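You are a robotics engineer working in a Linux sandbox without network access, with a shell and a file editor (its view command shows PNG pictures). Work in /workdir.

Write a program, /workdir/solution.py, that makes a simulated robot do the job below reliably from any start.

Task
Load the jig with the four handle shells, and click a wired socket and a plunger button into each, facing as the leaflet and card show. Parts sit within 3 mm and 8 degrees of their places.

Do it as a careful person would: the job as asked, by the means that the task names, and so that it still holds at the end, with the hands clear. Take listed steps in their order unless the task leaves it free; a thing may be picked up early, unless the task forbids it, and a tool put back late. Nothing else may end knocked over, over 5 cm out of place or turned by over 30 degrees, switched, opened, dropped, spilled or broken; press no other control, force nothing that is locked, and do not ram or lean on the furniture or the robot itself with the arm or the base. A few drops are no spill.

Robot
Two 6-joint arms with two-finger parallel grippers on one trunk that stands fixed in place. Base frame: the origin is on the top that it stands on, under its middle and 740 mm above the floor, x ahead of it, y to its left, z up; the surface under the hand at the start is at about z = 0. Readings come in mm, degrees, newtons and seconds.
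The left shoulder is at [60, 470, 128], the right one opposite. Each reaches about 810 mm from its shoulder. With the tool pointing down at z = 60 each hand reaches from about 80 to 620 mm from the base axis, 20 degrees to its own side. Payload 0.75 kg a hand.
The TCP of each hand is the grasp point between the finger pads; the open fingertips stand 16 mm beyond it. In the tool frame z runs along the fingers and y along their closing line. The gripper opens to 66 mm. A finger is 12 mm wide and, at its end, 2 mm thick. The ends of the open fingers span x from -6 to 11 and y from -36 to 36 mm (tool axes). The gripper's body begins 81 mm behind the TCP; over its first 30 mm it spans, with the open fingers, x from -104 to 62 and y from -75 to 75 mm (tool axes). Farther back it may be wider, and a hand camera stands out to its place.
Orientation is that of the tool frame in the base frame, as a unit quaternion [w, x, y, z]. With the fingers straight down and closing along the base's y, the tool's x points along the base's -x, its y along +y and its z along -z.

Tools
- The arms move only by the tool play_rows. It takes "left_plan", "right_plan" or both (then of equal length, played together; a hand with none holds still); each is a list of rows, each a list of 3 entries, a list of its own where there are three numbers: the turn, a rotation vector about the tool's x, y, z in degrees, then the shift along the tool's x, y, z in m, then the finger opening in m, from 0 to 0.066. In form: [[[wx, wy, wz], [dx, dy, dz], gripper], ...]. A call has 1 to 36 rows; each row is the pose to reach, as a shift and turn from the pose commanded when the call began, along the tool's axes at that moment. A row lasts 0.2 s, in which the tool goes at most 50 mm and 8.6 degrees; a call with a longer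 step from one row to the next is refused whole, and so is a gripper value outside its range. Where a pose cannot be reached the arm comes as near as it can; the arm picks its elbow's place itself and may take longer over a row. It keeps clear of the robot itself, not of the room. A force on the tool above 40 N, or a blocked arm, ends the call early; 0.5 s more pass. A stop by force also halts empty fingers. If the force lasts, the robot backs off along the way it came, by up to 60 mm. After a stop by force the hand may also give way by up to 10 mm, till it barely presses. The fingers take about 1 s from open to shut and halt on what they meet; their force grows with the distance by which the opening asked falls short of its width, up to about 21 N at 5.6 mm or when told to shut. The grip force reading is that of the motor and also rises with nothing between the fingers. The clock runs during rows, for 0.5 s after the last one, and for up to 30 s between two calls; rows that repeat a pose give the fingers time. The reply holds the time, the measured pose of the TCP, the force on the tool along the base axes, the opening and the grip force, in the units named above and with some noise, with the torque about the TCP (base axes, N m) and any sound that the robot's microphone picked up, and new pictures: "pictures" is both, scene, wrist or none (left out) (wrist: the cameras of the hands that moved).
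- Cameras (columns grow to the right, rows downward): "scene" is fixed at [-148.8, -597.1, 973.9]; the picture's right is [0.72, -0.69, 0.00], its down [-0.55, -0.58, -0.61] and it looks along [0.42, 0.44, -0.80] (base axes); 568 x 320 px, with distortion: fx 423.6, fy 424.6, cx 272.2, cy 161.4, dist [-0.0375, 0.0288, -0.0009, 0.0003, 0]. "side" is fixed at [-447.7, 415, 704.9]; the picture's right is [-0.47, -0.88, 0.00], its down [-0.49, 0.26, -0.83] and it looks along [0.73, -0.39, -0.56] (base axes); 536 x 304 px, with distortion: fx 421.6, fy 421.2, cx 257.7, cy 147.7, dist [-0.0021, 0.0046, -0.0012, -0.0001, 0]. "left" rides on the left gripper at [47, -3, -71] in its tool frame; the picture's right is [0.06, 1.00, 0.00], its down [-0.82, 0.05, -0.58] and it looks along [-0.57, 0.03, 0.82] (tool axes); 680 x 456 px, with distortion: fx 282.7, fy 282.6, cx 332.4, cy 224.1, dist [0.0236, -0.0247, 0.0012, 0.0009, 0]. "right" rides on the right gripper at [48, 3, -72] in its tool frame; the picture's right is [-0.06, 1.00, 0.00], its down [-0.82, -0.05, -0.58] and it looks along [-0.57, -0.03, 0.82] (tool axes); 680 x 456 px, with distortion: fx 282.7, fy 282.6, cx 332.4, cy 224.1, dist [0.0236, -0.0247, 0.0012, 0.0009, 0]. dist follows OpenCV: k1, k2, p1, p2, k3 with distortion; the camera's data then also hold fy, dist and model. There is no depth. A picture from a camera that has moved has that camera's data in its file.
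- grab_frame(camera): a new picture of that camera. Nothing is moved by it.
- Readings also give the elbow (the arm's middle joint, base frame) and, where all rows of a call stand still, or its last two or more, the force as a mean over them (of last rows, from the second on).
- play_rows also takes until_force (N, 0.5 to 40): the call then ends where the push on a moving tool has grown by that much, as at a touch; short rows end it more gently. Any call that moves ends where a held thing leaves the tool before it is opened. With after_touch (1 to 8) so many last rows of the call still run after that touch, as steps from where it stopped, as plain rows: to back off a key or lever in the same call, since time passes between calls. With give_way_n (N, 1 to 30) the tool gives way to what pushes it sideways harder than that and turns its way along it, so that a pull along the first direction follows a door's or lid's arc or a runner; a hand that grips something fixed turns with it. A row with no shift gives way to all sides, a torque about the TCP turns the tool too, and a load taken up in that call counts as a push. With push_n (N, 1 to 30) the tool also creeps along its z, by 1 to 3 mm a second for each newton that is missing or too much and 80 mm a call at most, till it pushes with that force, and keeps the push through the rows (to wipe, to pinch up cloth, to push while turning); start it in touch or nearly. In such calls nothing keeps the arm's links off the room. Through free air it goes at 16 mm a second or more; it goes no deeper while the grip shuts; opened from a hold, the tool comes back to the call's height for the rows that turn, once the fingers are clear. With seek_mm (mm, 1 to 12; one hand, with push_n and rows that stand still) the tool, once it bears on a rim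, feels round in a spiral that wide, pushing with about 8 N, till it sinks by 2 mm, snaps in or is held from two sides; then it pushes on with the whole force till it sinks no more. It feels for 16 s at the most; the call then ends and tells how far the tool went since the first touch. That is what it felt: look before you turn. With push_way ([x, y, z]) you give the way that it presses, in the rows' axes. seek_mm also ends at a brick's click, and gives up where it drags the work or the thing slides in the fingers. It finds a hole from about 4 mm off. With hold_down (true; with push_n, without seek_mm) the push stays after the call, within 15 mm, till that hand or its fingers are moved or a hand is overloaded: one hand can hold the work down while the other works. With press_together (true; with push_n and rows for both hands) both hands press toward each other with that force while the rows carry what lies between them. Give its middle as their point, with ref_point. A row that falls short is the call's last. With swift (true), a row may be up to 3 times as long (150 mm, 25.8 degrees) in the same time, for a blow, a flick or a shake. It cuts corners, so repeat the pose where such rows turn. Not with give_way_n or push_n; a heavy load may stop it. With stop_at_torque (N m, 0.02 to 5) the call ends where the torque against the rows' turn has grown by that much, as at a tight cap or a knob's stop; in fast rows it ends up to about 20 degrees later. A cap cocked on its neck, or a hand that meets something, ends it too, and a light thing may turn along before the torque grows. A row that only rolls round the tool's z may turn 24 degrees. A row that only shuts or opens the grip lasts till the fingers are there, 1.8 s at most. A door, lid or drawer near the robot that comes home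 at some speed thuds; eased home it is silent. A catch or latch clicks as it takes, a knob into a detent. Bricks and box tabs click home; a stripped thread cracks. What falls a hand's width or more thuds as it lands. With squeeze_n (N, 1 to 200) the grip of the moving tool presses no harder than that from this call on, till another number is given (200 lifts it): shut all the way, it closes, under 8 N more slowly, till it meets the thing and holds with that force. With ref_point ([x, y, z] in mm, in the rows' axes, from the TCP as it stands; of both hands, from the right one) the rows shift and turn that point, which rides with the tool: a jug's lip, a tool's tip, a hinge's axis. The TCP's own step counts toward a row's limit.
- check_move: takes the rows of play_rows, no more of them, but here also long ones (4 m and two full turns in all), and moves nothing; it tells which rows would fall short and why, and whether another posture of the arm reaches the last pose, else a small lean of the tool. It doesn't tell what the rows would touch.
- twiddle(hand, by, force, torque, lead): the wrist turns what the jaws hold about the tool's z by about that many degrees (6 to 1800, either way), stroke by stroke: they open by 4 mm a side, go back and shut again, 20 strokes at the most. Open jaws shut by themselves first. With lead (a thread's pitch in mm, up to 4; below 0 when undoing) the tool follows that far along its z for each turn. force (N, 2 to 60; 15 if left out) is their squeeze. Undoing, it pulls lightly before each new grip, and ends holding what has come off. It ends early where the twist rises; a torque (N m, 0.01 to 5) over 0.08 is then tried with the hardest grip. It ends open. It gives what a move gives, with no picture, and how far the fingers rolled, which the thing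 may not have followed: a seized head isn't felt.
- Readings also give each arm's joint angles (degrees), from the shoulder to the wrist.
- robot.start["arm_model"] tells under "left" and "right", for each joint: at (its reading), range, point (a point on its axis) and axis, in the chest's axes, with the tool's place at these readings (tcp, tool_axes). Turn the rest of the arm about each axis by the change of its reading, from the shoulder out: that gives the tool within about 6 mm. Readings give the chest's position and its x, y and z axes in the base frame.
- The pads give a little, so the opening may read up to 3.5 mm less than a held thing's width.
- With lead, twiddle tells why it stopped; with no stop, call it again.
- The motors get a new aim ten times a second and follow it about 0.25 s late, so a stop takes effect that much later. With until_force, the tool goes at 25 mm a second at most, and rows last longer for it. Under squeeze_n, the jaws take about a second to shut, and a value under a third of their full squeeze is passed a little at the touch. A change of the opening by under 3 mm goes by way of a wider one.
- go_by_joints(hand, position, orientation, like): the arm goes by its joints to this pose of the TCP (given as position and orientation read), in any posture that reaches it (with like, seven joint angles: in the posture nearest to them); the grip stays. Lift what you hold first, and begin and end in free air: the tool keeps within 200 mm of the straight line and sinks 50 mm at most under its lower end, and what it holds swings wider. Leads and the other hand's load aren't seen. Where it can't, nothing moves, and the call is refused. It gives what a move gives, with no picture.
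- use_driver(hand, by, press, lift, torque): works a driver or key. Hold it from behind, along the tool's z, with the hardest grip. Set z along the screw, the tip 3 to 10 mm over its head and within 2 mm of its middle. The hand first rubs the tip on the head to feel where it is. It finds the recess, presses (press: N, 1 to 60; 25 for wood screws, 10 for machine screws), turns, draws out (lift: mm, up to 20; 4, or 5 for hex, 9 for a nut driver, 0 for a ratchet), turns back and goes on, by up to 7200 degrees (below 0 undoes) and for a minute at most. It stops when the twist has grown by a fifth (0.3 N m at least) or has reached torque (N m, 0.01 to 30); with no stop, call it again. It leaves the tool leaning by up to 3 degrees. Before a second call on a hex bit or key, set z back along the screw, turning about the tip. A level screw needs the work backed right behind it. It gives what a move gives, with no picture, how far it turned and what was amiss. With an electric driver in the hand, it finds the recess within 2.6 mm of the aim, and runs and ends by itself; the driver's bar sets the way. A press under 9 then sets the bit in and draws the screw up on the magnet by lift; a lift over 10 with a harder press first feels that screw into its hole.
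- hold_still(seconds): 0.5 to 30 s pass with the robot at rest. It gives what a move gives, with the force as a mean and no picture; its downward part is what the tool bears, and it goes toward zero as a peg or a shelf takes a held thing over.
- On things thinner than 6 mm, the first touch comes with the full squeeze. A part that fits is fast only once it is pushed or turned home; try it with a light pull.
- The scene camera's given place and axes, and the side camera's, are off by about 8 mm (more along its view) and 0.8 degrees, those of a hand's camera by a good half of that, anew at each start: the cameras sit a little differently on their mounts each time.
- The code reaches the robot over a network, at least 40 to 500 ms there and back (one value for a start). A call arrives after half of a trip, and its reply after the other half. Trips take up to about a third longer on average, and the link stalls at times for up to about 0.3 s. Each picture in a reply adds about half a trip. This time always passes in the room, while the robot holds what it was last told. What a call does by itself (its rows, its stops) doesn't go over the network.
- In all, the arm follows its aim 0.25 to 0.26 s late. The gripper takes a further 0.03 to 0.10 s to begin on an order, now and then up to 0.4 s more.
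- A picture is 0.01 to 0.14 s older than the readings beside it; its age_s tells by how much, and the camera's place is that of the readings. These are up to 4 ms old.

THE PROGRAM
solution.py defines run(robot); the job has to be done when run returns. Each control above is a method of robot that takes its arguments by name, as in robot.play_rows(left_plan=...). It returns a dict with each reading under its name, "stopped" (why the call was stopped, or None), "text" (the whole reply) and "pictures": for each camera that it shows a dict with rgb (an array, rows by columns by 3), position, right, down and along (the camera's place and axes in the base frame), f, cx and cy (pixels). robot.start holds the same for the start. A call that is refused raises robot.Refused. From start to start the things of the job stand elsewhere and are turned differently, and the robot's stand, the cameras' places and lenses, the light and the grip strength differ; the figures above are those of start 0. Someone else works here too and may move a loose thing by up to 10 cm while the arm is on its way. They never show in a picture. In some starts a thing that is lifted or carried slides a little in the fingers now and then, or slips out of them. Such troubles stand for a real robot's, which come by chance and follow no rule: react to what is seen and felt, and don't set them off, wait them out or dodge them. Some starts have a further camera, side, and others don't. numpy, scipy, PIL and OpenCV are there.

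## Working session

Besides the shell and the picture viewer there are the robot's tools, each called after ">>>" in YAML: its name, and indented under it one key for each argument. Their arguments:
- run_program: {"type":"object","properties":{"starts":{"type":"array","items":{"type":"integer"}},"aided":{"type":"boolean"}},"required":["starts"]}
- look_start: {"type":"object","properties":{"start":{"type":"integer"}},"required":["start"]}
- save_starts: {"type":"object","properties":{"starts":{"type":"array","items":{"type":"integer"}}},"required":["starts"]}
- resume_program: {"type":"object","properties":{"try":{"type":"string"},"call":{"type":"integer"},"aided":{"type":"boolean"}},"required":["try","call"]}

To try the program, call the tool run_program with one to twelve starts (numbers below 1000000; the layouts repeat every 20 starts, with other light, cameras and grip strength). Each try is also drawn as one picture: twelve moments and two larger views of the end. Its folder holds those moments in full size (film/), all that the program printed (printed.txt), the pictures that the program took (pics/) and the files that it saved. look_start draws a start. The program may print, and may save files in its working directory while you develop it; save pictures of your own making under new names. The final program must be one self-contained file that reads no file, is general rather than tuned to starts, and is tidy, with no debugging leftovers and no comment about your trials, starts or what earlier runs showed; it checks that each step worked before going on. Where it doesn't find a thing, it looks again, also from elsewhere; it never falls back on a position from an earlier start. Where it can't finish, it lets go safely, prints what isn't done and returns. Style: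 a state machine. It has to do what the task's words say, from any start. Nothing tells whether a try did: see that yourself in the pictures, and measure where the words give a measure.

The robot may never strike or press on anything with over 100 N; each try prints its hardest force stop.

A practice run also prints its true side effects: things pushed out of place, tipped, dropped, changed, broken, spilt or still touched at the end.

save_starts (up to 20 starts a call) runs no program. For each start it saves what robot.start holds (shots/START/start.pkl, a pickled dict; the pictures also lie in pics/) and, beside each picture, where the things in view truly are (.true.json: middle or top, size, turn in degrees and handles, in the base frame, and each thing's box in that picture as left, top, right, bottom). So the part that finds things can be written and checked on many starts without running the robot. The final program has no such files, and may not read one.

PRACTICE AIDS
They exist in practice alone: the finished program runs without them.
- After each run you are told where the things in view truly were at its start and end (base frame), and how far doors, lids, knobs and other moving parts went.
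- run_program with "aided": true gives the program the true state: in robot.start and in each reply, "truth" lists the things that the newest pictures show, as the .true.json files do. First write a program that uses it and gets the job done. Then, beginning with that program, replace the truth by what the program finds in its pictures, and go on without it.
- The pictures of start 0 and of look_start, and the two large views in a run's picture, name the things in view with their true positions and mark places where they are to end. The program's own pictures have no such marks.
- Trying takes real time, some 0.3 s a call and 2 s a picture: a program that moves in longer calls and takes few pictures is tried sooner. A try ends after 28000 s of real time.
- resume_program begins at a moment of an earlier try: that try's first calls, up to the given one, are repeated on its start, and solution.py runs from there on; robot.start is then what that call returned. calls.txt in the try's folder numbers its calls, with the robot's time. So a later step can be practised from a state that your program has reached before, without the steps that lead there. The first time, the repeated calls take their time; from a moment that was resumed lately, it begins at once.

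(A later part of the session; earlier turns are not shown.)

```bash
cd /workdir; ls; ls src dev runs; wc -l src/*.py dev/*.py; cat src/a_geometry.py
```

```text
dev
pics
runs
shots
solution.py
src
start0
v
dev:
base0.py
c1.py
cov.py
d1.py
fingcal.py
fit.py
geo.py
h1.py
jig.pkl
jigcal.py
k3.py
k4.py
kcal.pkl
kcal.py
kcal2.py
kin.py
lens.pkl
lens.py
lib.py
m1.py
m2.py
m3.py
m4.py
m5.py
m6.py
mont.py
n1.py
n2.py
n3.py
n4.py
n5.py
n6.py
nest.pkl
q1.py
rec.py
s1.py
s2.py
s3.py
sh.py
shape.py
sheet.py
shell0.py
shell1.py
shellcams.pkl
sock.pkl
sockmid.pkl
st7.pkl
st7.py
t1.py
t2.py
tr.py
v6.py
x0.py
x1.py
x2.py

runs:
002_start1
003_start0
004_start0
005_start13
005_start3
006_start13
007_start13
008_start13
009_start13
010_start13
011_start23
011_start39

src:
a_geometry.py
b_models.py
c_vision.py
d_arm.py
e_rig.py
f_site.py
   168 src/a_geometry.py
   129 src/b_models.py
   219 src/c_vision.py
   174 src/d_arm.py
   161 src/e_rig.py
   142 src/f_site.py
    32 dev/base0.py
    35 dev/c1.py
    26 dev/cov.py
     7 dev/d1.py
    37 dev/fingcal.py
    73 dev/fit.py
    44 dev/geo.py
     8 dev/h1.py
    52 dev/jigcal.py
    27 dev/k3.py
    19 dev/k4.py
    45 dev/kcal.py
    27 dev/kcal2.py
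    18 dev/kin.py
    25 dev/lens.py
    37 dev/lib.py
    30 dev/m1.py
    11 dev/m2.py
    25 dev/m3.py
    19 dev/m4.py
    32 dev/m5.py
    20 dev/m6.py
    14 dev/mont.py
     4 dev/n1.py
    14 dev/n2.py
    24 dev/n3.py
     7 dev/n4.py
     7 dev/n5.py
    25 dev/n6.py
    12 dev/q1.py
    22 dev/rec.py
    33 dev/s1.py
    35 dev/s2.py
    44 dev/s3.py
     6 dev/sh.py
    30 dev/shape.py
    11 dev/sheet.py
    23 dev/shell0.py
    18 dev/shell1.py
    10 dev/st7.py
    10 dev/t1.py
    16 dev/t2.py
    14 dev/tr.py
    18 dev/v6.py
    21 dev/x0.py
    46 dev/x1.py
    32 dev/x2.py
  2138 total
"""Load the jig with four handle shells and click a socket and a button into each.

Lengths are in mm, angles in degrees, and poses are 4x4 matrices. The hand cameras are
calibrated on the jig and on the fingers, things are located by fitting the edges of their
models, and a state machine takes each part from where it lies to its place.
"""
import copy
import functools
import itertools

import cv2
import numpy as np
from scipy import ndimage
from scipy.spatial import ConvexHull
from scipy.spatial.transform import Rotation

# --------------------------------------------------------------------------- geometry

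X, Y, Z = np.eye(3)
inv = np.linalg.inv


def norm(v):
    return np.linalg.norm(v, axis=-1)


def unit(v):
    return v / (norm(v)[..., None] + 1e-12)


def move(x=0.0, y=0.0, z=0.0):
    """Translations; arrays give a stack of poses."""
    xyz = np.stack(np.broadcast_arrays(x, y, z), -1)
    poses = np.tile(np.eye(4), xyz.shape[:-1] + (1, 1))
    poses[..., :3, 3] = xyz
    return poses


def turn(axis, angle):
    """Rotations about a unit axis; arrays give a stack of poses."""
    vectors = np.radians(np.asarray(angle, float))[..., None] * axis
    poses = np.tile(np.eye(4), vectors.shape[:-1] + (1, 1))
    matrices = Rotation.from_rotvec(vectors.reshape(-1, 3)).as_matrix()
    poses[..., :3, :3] = matrices.reshape(vectors.shape + (3,))
    return poses


def nudge(twist):
    """The pose with the given shift (first three numbers) and rotation vector."""
    twist = np.asarray(twist, float)
    poses = turn(twist[..., 3:], 1.0)
    poses[..., :3, 3] = twist[..., :3]
    return poses


def twist_of(poses):
    vectors = Rotation.from_matrix(poses[..., :3, :3].reshape(-1, 3, 3)).as_rotvec()
    shifts = poses[..., :3, 3]
    return np.concatenate([shifts, np.degrees(vectors).reshape(shifts.shape)], -1)


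def frame(origin, axes):
    """The pose with this origin and these (nearly orthonormal) x, y and z axes."""
    pose = move(*origin)
    pose[:3, :3] = Rotation.from_matrix(np.array(axes, float).T).as_matrix()
    return pose


def apply(poses, points):
    points = np.asarray(points, float)
    if points.ndim == 1:
        return poses[..., :3, :3] @ points + poses[..., :3, 3]
    return points @ np.swapaxes(poses[..., :3, :3], -1, -2) + poses[..., None, :3, 3]


def angle_between(a, b):
    trace = (a[..., :3, :3] * b[..., :3, :3]).sum((-1, -2))
    return np.degrees(np.arccos(np.clip((trace - 1) / 2, -1, 1)))


def yaw_of(pose):
    return np.degrees(np.arctan2(pose[..., 1, 0], pose[..., 0, 0]))


def tilt_of(pose):
    return np.degrees(np.arccos(np.clip(pose[..., 2, 2], -1, 1)))


def combinations(*values):
    return [v.ravel() for v in np.meshgrid(*values, indexing="ij")]


def box(x0, x1, y0, y1, z0, z1):
    return np.array(list(itertools.product((x0, x1), (y0, y1), (z0, z1))), float)


def prism(outline, z0, z1):
    return np.array([[x, y, z] for x, y in outline for z in (z0, z1)], float)


def arc(x, y, radius, first=0, last=330, count=12):
    angles = np.radians(np.linspace(first, last, count))
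    return np.c_[x + radius * np.cos(angles), y + radius * np.sin(angles)]


def mirrored(points):
    return points * [1, -1, 1]


class Body:
    """A rigid thing: a union of convex solids, each given as (corners, material)."""

    def __init__(self, solids):
        self.solids = solids
        self.corners = np.vstack([corners for corners, _ in solids])
        self.centre = (self.corners.min(0) + self.corners.max(0)) / 2
        self.materials = np.array([material for _, material in solids])
        planes, ends, normals, owners, self.triangles = [], [], [], [], []
        for index, (corners, _) in enumerate(solids):
            hull = ConvexHull(corners)
            faces = hull.equations
            planes.append(faces[np.unique(faces.round(4) + 0.0, axis=0, return_index=True)[1]])
            self.triangles += list(corners[hull.simplices])
            for i, (triangle, neighbours) in enumerate(zip(hull.simplices, hull.neighbors)):
                for opposite, j in enumerate(neighbours):
                    if j > i and np.abs(faces[i] - faces[j]).max() > 1e-4:
                        ends.append(corners[np.delete(triangle, opposite)])
                        normals.append([faces[i, :3], faces[j, :3]])
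                        owners.append(index)
        self.ends, self.normals, self.owners = np.array(ends), np.array(normals), np.array(owners)
        self.planes = planes
        self.hubs = np.array([(c.min(0) + c.max(0)) / 2 for c, _ in solids])
        self.radii = np.array([norm(c - hub).max() for (c, _), hub in zip(solids, self.hubs)])

    def cast(self, eye, rays):
        """Distance, solid and surface normal at which unit rays from eye enter the body."""
        depth = np.full(len(rays), np.inf)
        solid = np.full(len(rays), -1)
        normal = np.zeros((len(rays), 3))
        hubs = self.hubs - eye
        near = (hubs ** 2).sum(1)[:, None] - (hubs @ rays.T) ** 2 < self.radii[:, None] ** 2
        for index in np.nonzero(near.any(1))[0]:
            planes, which = self.planes[index], np.nonzero(near[index])[0]
            slope = rays[which] @ planes[:, :3].T + 1e-12
            reach = -(planes[:, :3] @ eye + planes[:, 3]) / slope
            entries = np.where(slope < 0, reach, -np.inf)
            entry, leave = entries.max(1), np.where(slope > 0, reach, np.inf).min(1)
            first = (entry < leave) & (leave > 0) & (entry < depth[which])
            depth[which[first]], solid[which[first]] = entry[first], index
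            normal[which[first]] = planes[entries[first].argmax(1), :3]
        return depth, solid, normal

    @functools.lru_cache(maxsize=64)
    def skin(self, spacing):
        """Points that cover the surface, at most spacing apart."""
        points = []
        for triangle in self.triangles:
            sides = norm(triangle - np.roll(triangle, 1, 0))
            a, b, c = np.roll(triangle, -(sides.argmax() + 1), 0)
            u, v = combinations(*[np.linspace(0, 1, int(norm(end - a) / spacing) + 2)
                                  for end in (b, c)])
            keep = u + v <= 1.0001
            points += [a + u[keep, None] * (b - a) + v[keep, None] * (c - a),
                       np.linspace(b, c, int(norm(c - b) / spacing) + 2)]
        points = np.vstack(points)
        return points[np.unique((points / spacing * 1.5).round(), axis=0, return_index=True)[1]]
```

```bash
cd /workdir; cat src/b_models.py src/c_vision.py
```

```text
# --------------------------------------------------------------------------- models

OPEN_AIR, BLACK, WHITE, PURPLE, RED, METAL = range(6)
# The way in which each material's colour stands out from what is around it.
SIGNATURES = np.array([[0, 0, 0], [-1, -1, -1], [1, 1, 1], [1.5, -3, 1.5], [3, -2.4, -0.6],
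                       [0, 0, 0]], np.float32) / 3

PLATE_TOP = 10.0
NEST_YS = (-108.0, -36.0, 36.0, 108.0)


def chamfered(corners, axis, sides):
    """A box whose top edges are chamfered on the given sides along an axis."""
    for side in sides:
        along = corners[:, axis] * side
        top = (corners[:, 2] == corners[:, 2].max()) & (along == along.max())
        shoulders = corners[top] - 3 * Z
        corners = corners.copy()
        corners[top, axis] -= 2 * side
        corners = np.vstack([corners, shoulders])
    return corners


def make_jig():
    """Origin: on the plate's top, amid the nests; x points the way of the forks."""
    sides = [chamfered(box(-50, -28, 22.6, 28.6, 0, 9), 1, [-1]),
             chamfered(box(16, 38, 22.6, 28.6, 0, 9), 1, [-1]),
             chamfered(box(53.1, 59.1, 13, 24, 0, 15), 0, [-1])]
    nest = [chamfered(box(-59.1, -53.1, -16, 16, 0, 9), 0, [1]),
            chamfered(box(32, 50, -11, 11, 0, 10), 1, [1, -1])]
    nest += sides + [mirrored(block) for block in sides]
    return Body([(box(-72.8, 64.8, -153, 153, -PLATE_TOP, 0), WHITE)]
                + [(block + y * Y, BLACK) for y in NEST_YS for block in nest])


TIP = np.array([3.6, 0.0, 15.7])


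def finger(opening, back):
    """One finger in the tool frame, from its tip to the section at z = back."""
    tip = box(-1.4, 8.6, -0.08, 1.55, TIP[2], TIP[2])
    middle = box(-14.1, 15.7, 3.45, 17.5, -20, -20)
    section = tip + (middle - tip) * (back - TIP[2]) / (-20 - TIP[2])
    return np.vstack([tip[::2], section[::2]]) + opening / 2 * Y


@functools.lru_cache(maxsize=64)
def fingers(opening):
    one = finger(opening, -30)
    return Body([(one, BLACK), (mirrored(one), BLACK)])


def make_shell():
    """Origin: under the middle of the floor; the fork points along x."""
    profile = np.r_[[(-50, 0), (-50, 27)], arc(38.8, 13.5, 13.5, -90, 90, 7)]
    half = [np.array([[x, y, z] for x, z in profile for y in (20.4, 22.05)]),
            prism(arc(-47.35, 16.8, 2.3, 0, 315, 8), 1, 26), prism(arc(46.6, 16.5, 2.45, 0, 315, 8), 1, 17.4),
            box(50.7, 52.5, 11.6, 20.5, 5, 16.4), box(29.4, 34.7, 11.6, 13.1, 0, 16.4),
            box(43.6, 50.8, 11.6, 13.1, 1, 16.4), box(34.6, 43.7, 11.6, 13.1, 0, 11.1),
            box(20, 27.8, 6.45, 7.8, 1, 7.2)]
    rest = [box(-52.3, -50.9, -20, 20, 0, 27), box(-51, 27.9, -20.5, 20.5, 0, 1.8),
            box(27.75, 29.4, -13.1, 13.1, 0, 7.55), prism(arc(12.8, 15.5, 2.2, 0, 315, 8), 1, 16.4),
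            box(19, 20, -7.8, 7.8, 1, 7.2), box(12.6, 13.55, -20.5, -7.55, 1, 6.3),
            box(26.2, 27, -20.5, -7.55, 1, 6.3), box(13.5, 26.2, -8.3, -7.55, 1, 6.3)]
    return Body([(solid, PURPLE) for solid in half + [mirrored(h) for h in half] + rest])


LEAD = np.array([(0.37, 0.77, 12.7), (-2.68, 0.65, 14.67), (-9.26, 1.25, 15.18), (-13.91, 5.07, 16.36),
                 (-18.66, 11.69, 17.45), (-22.42, 13.7, 17.77), (-26.8, 13.67, 17.8)])
PLUG = np.array([-29.26, 12.97, 18.06])


def wire(points, material):
    solids = []
        along = unit(b - a)
        across = unit(np.cross(along, Z))
        ring = arc(0, 0, 0.76, 0, 315, 8) @ np.array([across, np.cross(along, across)])
        solids.append((np.vstack([a - 0.2 * along + ring, b + 0.2 * along + ring]), material))
    return solids


def make_socket():
    """Origin: under the snout, which goes in first; the lead leaves along -x."""
    return Body([(box(-2.7, 2.7, -6.07, 6.07, 4.0, 10.1), BLACK),
                 (box(-1.83, 0.38, -3.26, 3.26, 9, 12.2), BLACK),
                 (box(-2.58, 2.8, -4.82, 4.82, 2.0, 9.96), METAL),
                 (box(-1.64, 1.86, -4.2, 4.2, 0, 2.1), METAL),
                 (box(-2.39, 2.39, -2.23, 2.23, -1.09, 1.09) + PLUG, WHITE)]
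                + wire(LEAD, RED) + wire(LEAD - 1.23 * Y, BLACK))


def make_button():
    """Origin: under the middle of the foot; the flat side faces -y."""
    def section(radius, middle, flat):
        return np.vstack([arc(0, middle, radius, 0, 180, 9), [[-radius, flat], [radius, flat]]])
    return Body([(prism(section(5.3, -1.0, -4.3), 0, 4), PURPLE),
                 (prism(section(4.6, -0.6, -3.86), 3.5, 19.15), PURPLE)])


def make_board(width):
    """A printed board that leans back from its front edge at y = -96."""
    corners = [[x, y, z] for x in (-width / 2, width / 2) for y, z in ((-96, 0), (96, 0), (57, 265))]
    return Body([(np.array(corners, float), WHITE)])


@functools.lru_cache(maxsize=64)
def finger_cloud(opening):
    root = box(-26, 26, 3, 26, -81, -42) + opening / 2 * Y
    points = np.vstack([Body([(finger(opening, -12), BLACK)]).skin(3.0),
                        Body([(finger(opening, -42), BLACK), (root, BLACK)]).skin(9.0)])
    return np.vstack([points, mirrored(points)])


JIG, SHELL, SOCKET, BUTTON = make_jig(), make_shell(), make_socket(), make_button()
LEAFLET, CARD = make_board(420), make_board(220)
TRAY = Body([(box(-75, 75, -145, 145, 0, 10), WHITE)]
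            + [(wall * side, WHITE) for side in ([1, 1, 1], [-1, -1, 1])
               for wall in (box(69, 75, -145, 145, 9, 16), box(-70, 70, 139, 145, 9, 16))])
BLOCK = Body([(box(-50, 50, -87, 87, 0, 12), BLACK)])
# The hand behind the fingers: rail, camera, bracket and wrist.
BULK = Body([(box(-29, 29, -75, 75, -105, -81), BLACK), (box(30, 60, -13, 13, -90, -60), BLACK),
             (box(-104, -25, -25, 25, -148, -95), BLACK),
             (box(-35, 35, -35, 35, -220, -105), BLACK)]).skin(18.0)
POST_FOOT = Body([(prism(arc(0, 0, 54), 0, 38), BLACK), (prism(arc(-5, 0, 38), 0, 85), BLACK)])
POST_AXIS = unit(np.array([-0.28, 0, 1]))
ARM_FOOT = Body([(prism(arc(0, 0, 102), 0, 22), BLACK), (prism(arc(0, 0, 58), 0, 150), BLACK)])


# --------------------------------------------------------------------------- pictures

class View:
    """A picture with its camera. For a hand camera, pose follows the calibration."""

    def __init__(self, picture, arm=None, opening=None):
        self.rgb = picture["rgb"]
        self.image = cv2.GaussianBlur(self.rgb.astype(np.float32), (0, 0), 0.6)
        self.focal = np.array([picture["f"], picture.get("fy", picture["f"])])
        self.middle = np.array([picture["cx"], picture["cy"]]) - 0.5
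        self.lens = np.array(picture.get("dist", np.zeros(5)), float)
        self.pose = frame(picture["position"], [picture[k] for k in ("right", "down", "along")])
        self.arm, self.opening = arm, opening
        self.free = np.zeros(self.rgb.shape[:2], np.uint8)
        self.free[3:-3, 3:-3] = 1
        if arm is not None:
            self.joints = arm.inverse(self.pose @ inv(arm.told_mount))
            self.update()

    def update(self):
        self.pose = self.arm.tool_at(self.joints) @ self.arm.mount
        self.free[3:-3, 3:-3] = 1
        covered = np.zeros_like(self.free)
        for solid in (finger(self.opening, -42), box(-60, 22, 2, 60, -62, -42) + self.opening / 2 * Y):
            for corners in (solid, mirrored(solid)):
                inside = apply(inv(self.arm.mount), corners)
                pixels = inside[:, :2] / np.maximum(inside[:, 2:], 3) * self.focal + self.middle
                cv2.fillConvexPoly(covered, cv2.convexHull(pixels.round().astype(np.int32)), 1)
        self.free[cv2.dilate(covered, np.ones((7, 7), np.uint8)) > 0] = 0

    def placed(self, pose):
        """The same picture with the camera's pose given in another frame."""
        other = copy.copy(self)
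        other.pose = pose
        return other

    @property
    def eye(self):
        return self.pose[:3, 3]

    def project(self, inside):
        """Pixels of points given in the camera's own frame."""
        depth = np.maximum(inside[..., 2], 1e-3)
        x, y = inside[..., 0] / depth, inside[..., 1] / depth
        k1, k2, p1, p2 = self.lens[:4]
        r = np.minimum(x * x + y * y, 2.6)
        gain = 1 + k1 * r + k2 * r * r
        bent = np.stack([x * gain + 2 * p1 * x * y + p2 * (r + 2 * x * x),
                         y * gain + 2 * p2 * x * y + p1 * (r + 2 * y * y)], -1)
        return np.clip(bent * self.focal + self.middle, -9000, 9000)

    def pixels(self, points):
        return self.project(apply(inv(self.pose), points))

    def rays(self, pixels):
        matrix = np.r_[np.c_[np.diag(self.focal), self.middle], [Z]]
        flat = cv2.undistortPoints(np.array(pixels, float).reshape(-1, 1, 2), matrix, self.lens)
        return unit(np.c_[flat[:, 0], np.ones(len(flat))] @ self.pose[:3, :3].T)

    def on_level(self, pixels, z):
        rays = self.rays(pixels)
        return self.eye + rays * ((z - self.eye[2]) / np.minimum(rays[:, 2:], -1e-3))

    def shows(self, pixels):
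        return lookup(self.free, pixels) > 0


def lookup(image, pixels):
    """Nearest-pixel values; beyond the border the border's."""
    columns = np.clip(pixels[..., 0] + 0.5, 0, image.shape[1] - 1).astype(int)
    rows = np.clip(pixels[..., 1] + 0.5, 0, image.shape[0] - 1).astype(int)
    return image[rows, columns]


def sample(image, pixels):
    """Interpolated values at a two-dimensional array of pixels."""
    return cv2.remap(image, pixels.astype(np.float32), None, cv2.INTER_LINEAR,
                     borderMode=cv2.BORDER_REPLICATE)


class Edges:
    """Points on the edges of a body that a view should show.

    screens are (body, pose) pairs that may hide some of them.
    """

    def __init__(self, body, pose, view, screens=(), step=4.0):
        to_camera = inv(view.pose) @ pose
        eye = inv(to_camera)[:3, 3]
        facing = np.einsum("ekd,ed->ek", body.normals, eye - body.ends[:, 0]) > 0
        sharp = (body.normals[:, 0] * body.normals[:, 1]).sum(1) < 0.6
        inside = apply(to_camera, body.ends)
        which = np.nonzero(((facing[:, 0] != facing[:, 1]) | (facing.all(1) & sharp))
                           & (inside[..., 2] > 8).any(1))[0]
        ends = view.project(inside[which])
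        lengths = np.minimum(norm(ends[:, 0] - ends[:, 1]), 150 * step) / step
        counts = np.maximum(lengths.round().astype(int), 1)
        share = (np.arange(counts.sum()) - np.repeat(counts.cumsum() - counts, counts) + 0.5)
        share /= np.repeat(counts, counts)
        edge, self.weights = np.repeat(which, counts), np.repeat(lengths / counts, counts)
        self.along = body.ends[edge, 1] - body.ends[edge, 0]
        self.points = body.ends[edge, 0] + self.along * share[:, None]
        self.outward = body.normals[edge].sum(1)
        self.pixels = view.project(apply(to_camera, self.points))
        self.keep(view.shows(self.pixels) & (self.weights > 0.1))

        distance, rays = norm(self.points - eye), unit(self.points - eye)
        across = unit(np.cross(self.along, rays))
        across *= np.where((across * self.outward).sum(1) < 0, -1, 1)[:, None]
        ahead = view.project(apply(to_camera, self.points + 0.01 * unit(self.along))) - self.pixels
        aside = view.project(apply(to_camera, self.points + 0.01 * across)) - self.pixels
        self.normals = unit(ahead[:, ::-1] * [-1, 1])
        self.normals *= np.sign((self.normals * aside).sum(1))[:, None]
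        probes = unit(np.vstack([rays - across * 0.001, rays + across * 0.003, rays]))
        depth, solid, normal = [a.reshape(3, len(rays), *a.shape[1:]) for a in body.cast(eye, probes)]
        self.inner, self.outer = np.where(solid[:2] < 0, OPEN_AIR, body.materials[solid[:2]])
        depth = np.minimum(depth, 1e4)
        self.brink = depth[1] - distance > 2
        real = (self.inner != self.outer) | self.brink | ((normal[0] * normal[1]).sum(1) < 0.75)
        real &= (depth[2] > distance - 0.2) & (solid[0] >= 0)
        for screen, place in screens:
            to_screen = inv(place) @ pose
            hidden = screen.cast(apply(to_screen, eye), probes @ to_screen[:3, :3].T)[0]
            real &= hidden.reshape(3, -1)[[0, 2]].min(0) > distance - 0.3
        self.keep(real)

    def keep(self, which):
        for name, values in list(vars(self).items()):
            setattr(self, name, values[which])
        return self

    def signatures(self):
        """The colour step that is expected from the outer to the inner side of each point."""
        bold = np.isin(self.outer, (BLACK, RED)) & (self.inner != RED)
        steps = np.where(bold[:, None], -SIGNATURES[self.outer], SIGNATURES[self.inner])
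        return steps * (self.inner != self.outer)[:, None]

    def search(self, view, reach):
        """How far along its normal each point's edge is seen, and how strong that edge is."""
        if len(self.pixels) == 0:
            return np.zeros(0), np.zeros(0)
        offsets = np.arange(-reach - 1.25, reach + 1.3, 0.5)
        line = self.pixels[:, None] + self.normals[:, None] * offsets[:, None]
        side = self.normals[:, None, ::-1] * [-1, 1]
        colours = sum(sample(view.image, line + k * side) for k in (-1, 0, 1)) / 3
        steps, offsets = colours[:, :-3] - colours[:, 3:], (offsets[:-3] + offsets[3:]) / 2
        strength = norm(steps) / np.sqrt(3)
        low, mid, high = strength[:, :-2], strength[:, 1:-1], strength[:, 2:]
        right_way = np.einsum("nkc,nc->nk", steps[:, 1:-1], self.signatures()) >= 0
        peaks = np.where((mid >= low) & (mid >= high) & right_way, mid, 0)
        best = (np.sqrt(peaks) * np.exp(-0.5 * (offsets[1:-1] / reach) ** 2)).argmax(1)
        at = np.arange(len(best)), best
        fine = (low[at] - high[at]) / (2 * np.minimum(low[at] - 2 * mid[at] + high[at], -1e-6))
        return offsets[1:-1][best] + 0.5 * np.clip(fine, -1, 1), peaks[at]


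class Fit:
    """Fits a body's pose to the edges in some views.

    prior is (pose, spreads along and about the body's axes); select thins out the edges.
    The result is in pose, score (the share of edges found in place), count and information.
    """

    def __init__(self, body, pose, views, reaches=(6, 4, 2.5, 1.5), prior=None, screens=(),
                 select=None, step=4.0, slack=0.6):
        self.pose, self.score, self.count = pose, 0.0, 0.0
        self.information = np.zeros((6, 6))
        self.views, self.slack = views, slack
        self.anchor, spreads = prior or (pose, (30, 30, 30, 30, 30, 30))
        self.stiffness = 1 / np.array(spreads, float) ** 2
        self.drifts = np.zeros((len(views), 2))
        for reach in reaches:
            matches = []
            for view, drift in zip(views, self.drifts):
                edges = Edges(body, self.pose, view, screens, step)
                if select is not None:
                    edges.keep(select(edges))
                edges.pixels = edges.pixels + drift
                offsets, edges.strength = edges.search(view, reach)
                edges.targets = edges.pixels + edges.normals * offsets[:, None]
                matches.append(edges)
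            self.count = sum(edges.weights.sum() for edges in matches)
            if self.count < 4:
                self.score = 0.0
                return
            for _ in range(3):
                self.improve(matches, max(reach / 4, 0.45))

    def merit(self):
        """Edges that are found count for the fit, and those that are missed against it."""
        return (self.score - 0.35) * self.count

    def improve(self, matches, scale):
        """One robust Gauss-Newton step. Each view may drift a little in its picture."""
        size = 6 + 2 * len(self.views)
        hessian, gradient, found = np.zeros((size, size)), np.zeros(size), 0.0
        for index, (view, edges) in enumerate(zip(self.views, matches)):
            to_camera = inv(view.pose) @ self.pose
            inside = apply(to_camera, edges.points)
            misses = ((view.project(inside) + self.drifts[index] - edges.targets)
                      * edges.normals).sum(1)
            pull = np.c_[edges.normals, -(edges.normals * inside[:, :2]).sum(1) / inside[:, 2]]
            pull = (pull * view.focal[0] / inside[:, 2:]) @ to_camera[:3, :3]
            rows = np.zeros((len(misses), size))
            rows[:, :3], rows[:, 3:6] = pull, np.radians(np.cross(edges.points, pull))
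            rows[:, 6 + 2 * index:8 + 2 * index] = edges.normals
            trust = edges.weights * edges.strength ** 2 / (edges.strength ** 2 + 7 ** 2)
            found += (trust * np.exp(-0.5 * (misses / 0.7) ** 2)).sum()
            weights = trust / (1 + (misses / scale) ** 2) ** 2 / scale ** 2
            hessian += rows.T @ (rows * weights[:, None])
            gradient += rows.T @ (weights * misses)
        self.score, self.information = found / self.count, hessian[:6, :6].copy()
        springs = np.r_[self.stiffness, np.full(size - 6, self.slack ** -2)]
        stretch = np.r_[twist_of(inv(self.anchor) @ self.pose), self.drifts.ravel()]
        change = -np.linalg.solve(hessian + np.diag(springs), gradient + springs * stretch)
        self.pose = self.pose @ nudge(change[:6])
        self.drifts += change[6:].reshape(-1, 2)
```

```bash
cd /workdir; cat src/d_arm.py src/e_rig.py
```

```text
# --------------------------------------------------------------------------- arms

DOWN = turn(Y, 180)
LINK_TO_TOOL = turn(Y, 90)
WIDE = 66.0


def pointing(yaw, pitch=0.0, roll=0.0):
    """Tool attitudes: fingers down, closing along y at yaw 0; pitch raises the camera."""
    return turn(Z, yaw) @ DOWN @ turn(Y, pitch) @ turn(X, roll)


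class Trouble(Exception):
    """A step did not work; the state machine decides how to go on."""


class Arm:
    """One arm. Joints are azimuth, shoulder, elbow, forearm roll, wrist pitch and spin."""

    LOWEST = np.array([-172, -170, 15, -110, 15, -172.0])
    HIGHEST = np.array([172, -11, 160, 110, 122, 172.0])

    def __init__(self, robot, side):
        self.robot, self.side = robot, side
        start = robot.start
        model = start["arm_model"][side]
        points = np.array(model["point"]) + start["chest position"]
        tool = frame(np.add(model["tcp"], start["chest position"]), model["tool_axes"])
        self.shoulder = points[1]
        self.links = norm(np.diff([points[1], points[3], points[5], tool[:3, 3]], axis=0))
        self.sign = np.sign(self.shoulder[1])
        self.told_mount = inv(tool) @ View(start["pictures"][side]).pose
        self.mount, self.errors, self.base = self.told_mount, np.zeros(6), np.eye(4)
        # Where friction leaves each joint, from its command, after a move down or up.
        self.lags = np.array([[0.25, 1.7, 0.45, -0.25, 0.5, 0.5], [-0.12, -0.5, -0.7, -0.4, -0.1, -0.1]])
        self.command, self.heading = self.inverse(tool), np.zeros(6)
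        self.opening = WIDE
        self.read(start)

    def chain(self, joints):
        """Poses of the elbow, the wrist and the tool."""
        q = np.moveaxis(joints, -1, 0)
        elbow = move(*self.shoulder) @ turn(Z, q[0]) @ turn(Y, q[1]) @ move(self.links[0])
        wrist = elbow @ turn(Y, q[2]) @ move(self.links[1]) @ turn(X, q[3]) @ turn(Y, q[4])
        return elbow, wrist, wrist @ move(self.links[2]) @ turn(X, q[5]) @ LINK_TO_TOOL

    def inverse(self, tools):
        upper, fore, hand = self.links
        out = tools[..., :3, 3] - hand * tools[..., :3, 2] - self.shoulder
        azimuth = np.degrees(np.arctan2(out[..., 1], out[..., 0]))
        cosine = (norm(out) ** 2 - upper ** 2 - fore ** 2) / (2 * upper * fore)
        bend = np.arccos(np.clip(cosine, -1, 1))
        raised = np.arctan2(out[..., 2], norm(out[..., :2]))
        raised += np.arctan2(fore * np.sin(bend), upper + fore * np.cos(bend))
        rest = turn(Y, np.degrees(raised - bend)) @ turn(Z, -azimuth) @ tools @ LINK_TO_TOOL.T
        wrist = [np.arctan2(rest[..., 1, 0], -rest[..., 2, 0]),
                 np.arccos(np.clip(rest[..., 0, 0], -1, 1)),
                 np.arctan2(rest[..., 0, 1], rest[..., 0, 2])]
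        return np.stack([azimuth, *np.degrees([-raised, bend, *wrist])], -1)

    def tool_at(self, joints):
        """Where the tool truly is at these joint readings."""
        return self.base @ self.chain(joints + self.errors)[2]

    def joints_for(self, tools):
        return self.inverse(inv(self.base) @ tools) - self.errors

    def room(self, joints):
        """Degrees to the nearest joint limit; negative where the pose is out of reach."""
        return np.minimum(joints - self.LOWEST, self.HIGHEST - joints).min(-1)

    @property
    def tool(self):
        return self.tool_at(self.joints)

    def read(self, reply):
        w, x, y, z = reply[self.side + "_orientation"]
        axes = Rotation.from_quat([x, y, z, w]).as_matrix().T
        self.joints = self.inverse(frame(reply[self.side + "_position"], axes))
        self.width = reply[self.side + "_grip_width"]
        self.reply = reply

    def rows_through(self, commands, widest=100):
        """As many of the commands as one call can take, as rows."""
        poses = self.chain(np.vstack([self.command, commands[:34]]))[2]
        twists = twist_of(inv(poses[0]) @ poses[1:])
        twists = twists[np.cumsum(norm(twists[:, 3:]) > widest) == 0]
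        return [[t[3:].tolist(), (t[:3] / 1000).tolist(), self.opening / 1000] for t in twists]

    def subdivide(self, commands, stride):
        """Joint commands from the present one through the given ones, one row apart."""
        knots = np.vstack([self.command, commands])
        lengths = np.abs(np.diff(knots, axis=0)).max(1) + 1e-6
        marks = np.r_[0, lengths.cumsum()]
        fine = np.union1d(marks, np.arange(0, marks[-1], 0.5))
        dense = np.stack([np.interp(fine, marks, column) for column in knots.T], 1)
        poses = self.chain(dense)[2]
        steps = twist_of(inv(poses[:-1]) @ poses[1:])
        effort = np.r_[0, np.maximum(norm(steps[:, :3]) / stride, norm(steps[:, 3:]) / 6.5).cumsum()]
        effort += np.arange(len(effort)) * 1e-9
        stops = np.linspace(0, effort[-1], int(effort[-1]) + 2)[1:]
        return np.stack([np.interp(stops, effort, column) for column in dense.T], 1)

    def play(self, commands, stride=40.0, rest=1, picture=False, **options):
        """Send joint commands as they are. Returns the text of all replies."""
        commands, heard = self.subdivide(commands, stride), ""
        while len(commands):
            rows = self.rows_through(commands)
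            reached, commands = commands[len(rows) - 1], commands[len(rows):]
            last = len(commands) == 0
            if last:
                rows += [rows[-1]] * min(rest, 36 - len(rows))
            self.read(self.robot.play_rows(**{self.side + "_plan": rows}, **options,
                                           pictures="wrist" if picture and last else "none"))
            self.command, heard = reached, heard + self.reply["text"]
            if self.reply["stopped"] or np.abs(self.joints - reached).max() > 9:
                self.command, self.heading = self.joints, np.zeros(6)
                raise Trouble(f"the {self.side} arm was stopped: {self.reply['stopped']}")
        return heard

    def can_follow(self, path):
        """Ask the robot whether it would meet itself on this joint path."""
        commands = self.subdivide(path, 40.0)
        commands = commands[np.linspace(0, len(commands) - 1, min(len(commands), 34)).astype(int)]
        answer = self.robot.check_move(**{self.side + "_plan": self.rows_through(commands, 180)})
        return "fall short" not in answer["text"]

    def follow(self, path, learn=True, **options):
        """Move through joint readings, commanding each joint ahead by its friction lag."""
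        commands, command, here = [], self.command, self.joints
        heading, run = self.heading.copy(), np.zeros(6)
        for joints in np.atleast_2d(path):
            step = joints - here
            moving = np.abs(step) > np.where(step * heading > 0, 0.025, 0.07)
            run = np.where(moving, np.where(step * heading > 0, run, 0) + np.abs(step), run)
            heading = np.where(moving, np.sign(step), heading)
            command = np.where(moving, joints - np.where(heading > 0, *self.lags[::-1]), command)
            here = np.where(moving, joints, here)
            commands.append(command)
        self.heading = heading
        heard = self.play(np.array(commands), **options)
        if learn:
            way, each = (heading > 0).astype(int), np.arange(6)
            surprise = self.joints - self.command - self.lags[way, each]
            self.lags[way, each] += np.clip(surprise, -0.6, 0.6) * 0.6 * (run > 0)
        return heard

    def glide(self, goal, **options):
        """Move the tool along a straight line."""
        here = self.tool
        gap = twist_of(inv(here) @ goal)
        shares = np.linspace(0, 1, int(max(norm(gap[:3]) / 6, norm(gap[3:]) / 3)) + 2)[1:]
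        path = self.joints_for(here @ nudge(gap * shares[:, None]))
        if self.room(path[-1]) < -2 or np.abs(np.diff(path, axis=0, prepend=[self.joints])).max() > 30:
            raise Trouble(f"a pose is out of the {self.side} arm's reach")
        return self.follow(path, **options)

    def settle(self, goal, across=0.4, height=0.8, tries=5):
        """Correct until the fingertips are at the goal."""
        for _ in range(tries):
            miss = apply(self.tool, TIP) - apply(goal, TIP)
            if norm(miss[:2]) < across and abs(miss[2]) < height:
                break
            self.glide(goal)

    def grip(self, opening, **options):
        self.opening = float(np.clip(opening, 0, WIDE))
        return self.play(self.command, rest=6, **options)

    def photograph(self):
        self.play(self.command, picture=True)
        return View(self.reply["pictures"][self.side], self, self.width)


# --------------------------------------------------------------------------- calibration

def jig_edges(edges):
    """The blocks against the plate, and the rim of the plate's top."""
    rim = (edges.inner == WHITE) & (edges.outer == OPEN_AIR) & (edges.points[:, 2] > -0.01)
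    return rim | ((edges.inner == BLACK) & (edges.outer != BLACK))


def finger_edges(edges):
    return (edges.outer == OPEN_AIR) & (edges.points[:, 2] > -14)


def top_view(view, image, z, area, scale):
    """An image resampled on the level z; rows run along x and columns along y."""
    xs, ys = np.meshgrid(np.arange(*area[:2], scale), np.arange(*area[2:], scale), indexing="ij")
    pixels = view.pixels(np.stack([xs, ys, np.full(xs.shape, z)], -1))
    return sample(image, pixels), view.shows(pixels)


def stencil(solids, values, yaw, scale, radius):
    """Solids drawn from above with the given values, to be matched against a top view."""
    half = int(radius / scale)
    image = np.zeros((2 * half + 1, 2 * half + 1), np.float32)
    for corners, value in zip(solids, values):
        flat = apply(turn(Z, yaw), corners)[:, 1::-1] / scale + half
        cv2.fillConvexPoly(image, cv2.convexHull((flat * 16).astype(np.int32)), value, shift=4)
    return image


def correlate(image, kernel):
    return cv2.filter2D(image, -1, kernel, borderType=cv2.BORDER_CONSTANT)


def peaks_of(scores, radius, count):
    """Indices of the best local maxima in a stack of score maps, as (layer, row, column)."""
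    best = scores.max(0)
    rows, columns = np.nonzero((best == ndimage.maximum_filter(best, 2 * radius + 1)) & (best > 0))
    order = np.argsort(-best[rows, columns])[:count]
    return [(scores[:, r, c].argmax(), r, c) for r, c in zip(rows[order], columns[order])]


class Rig:
    """Works out the joints' reading errors, the cameras' mounts and the jig's pose."""

    # For each arm: six joints, the camera's shift and turn, and the shift of the arm's base.
    SPREADS = np.array([0.5, 0.2, 0.2, 3, 3, 3, 5, 5, 5, 0.6, 0.6, 0.6, 3, 3, 0.5])

    def __init__(self, arms):
        self.arms, self.sightings = arms, []
        self.values, self.jig = np.zeros(33), None

    def sightings_of(self, arm):
        return sum(s[0] is arm and s[1] is not None for s in self.sightings)

    def add(self, view, fit, joints, noise):
        """Keep a fit made in the camera's frame; noise is how well the arm's model can hold."""
        axes, origin = fit.pose[:3, :3].T, fit.pose[:3, 3]
        carry = np.kron(np.eye(2), axes)
        carry[:3, 3:] = axes @ np.radians(np.cross(np.eye(3), origin)).T
        spread = inv(fit.information / 4 + 1e-4 * np.eye(6))
        spread += carry @ np.diag(np.repeat(noise, 3) ** 2) @ carry.T
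        self.sightings.append((view.arm, joints, inv(fit.pose), np.linalg.cholesky(inv(spread)).T))
        self.solve()

    def misfits(self, values):
        jigs = move(values[:, 0], values[:, 1], PLATE_TOP) @ turn(Z, values[:, 2])
        result = []
        for arm, joints, unseen, weights in self.sightings:
            own = values[:, 3:].reshape(-1, 2, 15)[:, self.arms.index(arm)]
            thing = np.eye(4)
            if joints is not None:
                thing = inv(move(*own[:, 12:].T) @ arm.chain(joints + own[:, :6])[2]) @ jigs
            result.append(twist_of(unseen @ inv(arm.told_mount @ nudge(own[:, 6:12])) @ thing)
                          @ weights.T)
        return np.stack(result, 1)

    def solve(self):
        springs = np.r_[np.full(3, 1e-6), np.tile(self.SPREADS, 2) ** -2]
        for _ in range(3):
            misfits = self.misfits(self.values + np.eye(34, 33, -1) * 1e-3)
            trust = (1 + (misfits[0] ** 2).sum(1) / 40) ** -0.5
            misfits = (misfits * trust[:, None]).reshape(34, -1)
            slopes = (misfits[1:] - misfits[0]) / 1e-3
            self.values -= np.linalg.solve(slopes @ slopes.T + np.diag(springs),
                                           slopes @ misfits[0] + springs * self.values)
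        for arm, own in zip(self.arms, self.values[3:].reshape(2, 15)):
            arm.errors, arm.base = own[:6].copy(), move(*own[12:])
            arm.mount = arm.told_mount @ nudge(own[6:12])
        if self.jig is not None:
            self.jig = move(*self.values[:2], PLATE_TOP) @ turn(Z, self.values[2])

    def see_fingers(self, view):
        bare = view.placed(np.eye(4))
        bare.free = np.pad(np.ones_like(view.free)[3:-3, 3:-3], 3)
        body, fits = fingers(view.opening), []
        for depth in (-6, 0, 6):
            pose = self.best_shift(body, move(z=depth) @ inv(view.arm.mount), bare, finger_edges, 32)
            fits.append(Fit(body, pose, [bare], (12, 8, 5, 3, 2), (pose, (5, 5, 5, 0.7, 0.7, 0.7)),
                            select=finger_edges, slack=0.01))
        fit = max(fits, key=Fit.merit)
        if fit.score > 0.72:
            self.add(view, fit, None, (0.1, 0.15))
        return fit

    @staticmethod
    def best_shift(body, pose, view, select, reach):
        """Shift a pose across the picture to where its edges fit best."""
        edges = Edges(body, pose, view, step=8)
        edges.keep(select(edges))
        if len(edges.pixels) < 10:
            return pose
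        grey = np.log(cv2.GaussianBlur(view.image.mean(2), (0, 0), 1.5) + 20)
        shifts = np.stack(combinations(*[np.arange(-reach, reach + 1, 2)] * 2), 1)
        at = edges.pixels + shifts[:, None]
        steps = sample(grey, at - 2.5 * edges.normals) - sample(grey, at + 2.5 * edges.normals)
        best = shifts[(np.clip(steps * edges.signatures().sum(1), -1, 1) @ edges.weights).argmax()]
        depth = np.median(apply(pose, edges.points)[:, 2])
        return move(*(best / view.focal * depth)) @ pose

    def fit_jig(self, view, jig, reach, screens=()):
        bare, pose = view.placed(np.eye(4)), inv(view.pose) @ jig
        screens = [(body, inv(view.pose) @ place) for body, place in screens]
        if reach > 4:
            pose = self.best_shift(JIG, pose, bare, jig_edges, reach)
        return Fit(JIG, pose, [bare], (10, 7, 5, 3, 2) if reach > 4 else (4, 2.5, 2), screens=screens,
                   select=jig_edges, step=6, slack=0.01)

    def search_jig(self, view):
        """Fits of the jig from the best matches of its dark blocks in a top view."""
        area, scale, yaws = (0, 600, -400, 400), 3, np.arange(-45, 46, 5)
        grey, shown = top_view(view, view.image.min(2), PLATE_TOP + 4, area, scale)
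        plate = ndimage.grey_closing(grey, 9)
        marks = np.where(shown, (plate - grey) * plate / 255, 0).astype(np.float32)
        solids = [corners for corners, _ in JIG.solids]
        kernels = [stencil(solids, [-0.15] + [1.0] * 32, yaw, scale, 175) for yaw in yaws]
        scores = np.array([correlate(cv2.GaussianBlur(marks, (0, 0), 1.2), k) for k in kernels])
        return [self.fit_jig(view, move(area[0] + r * scale, area[2] + c * scale, PLATE_TOP)
                             @ turn(Z, yaws[k]), 10) for k, r, c in peaks_of(scores, 8, 5)]

    def see_jig(self, view, screens=()):
        view.update()
        known = self.sightings_of(view.arm)
        if self.jig is None:
            fit = max(self.search_jig(view), key=Fit.merit, default=None)
            if fit is None:
                return None
            # The nests repeat, so the fit has to beat those that lie one nest aside.
            fits = [self.fit_jig(view, view.pose @ fit.pose @ move(y=y), 4) for y in (-72, 0, 72)]
            second, fit = sorted(fits, key=Fit.merit)[1:]
            if fit.score < 0.55 or fit.merit() < second.merit() + 25:
                return None
            self.jig = view.pose @ fit.pose
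            self.values[:3] = *self.jig[:2, 3], yaw_of(self.jig)
        else:
            fit = self.fit_jig(view, self.jig, 4 if known > 3 else 32, screens)
            if fit.score < 0.5 or fit.count < (80 if known else 150):
                return None
        self.add(view, fit, view.joints, (0.25, 0.07))
        return fit
```

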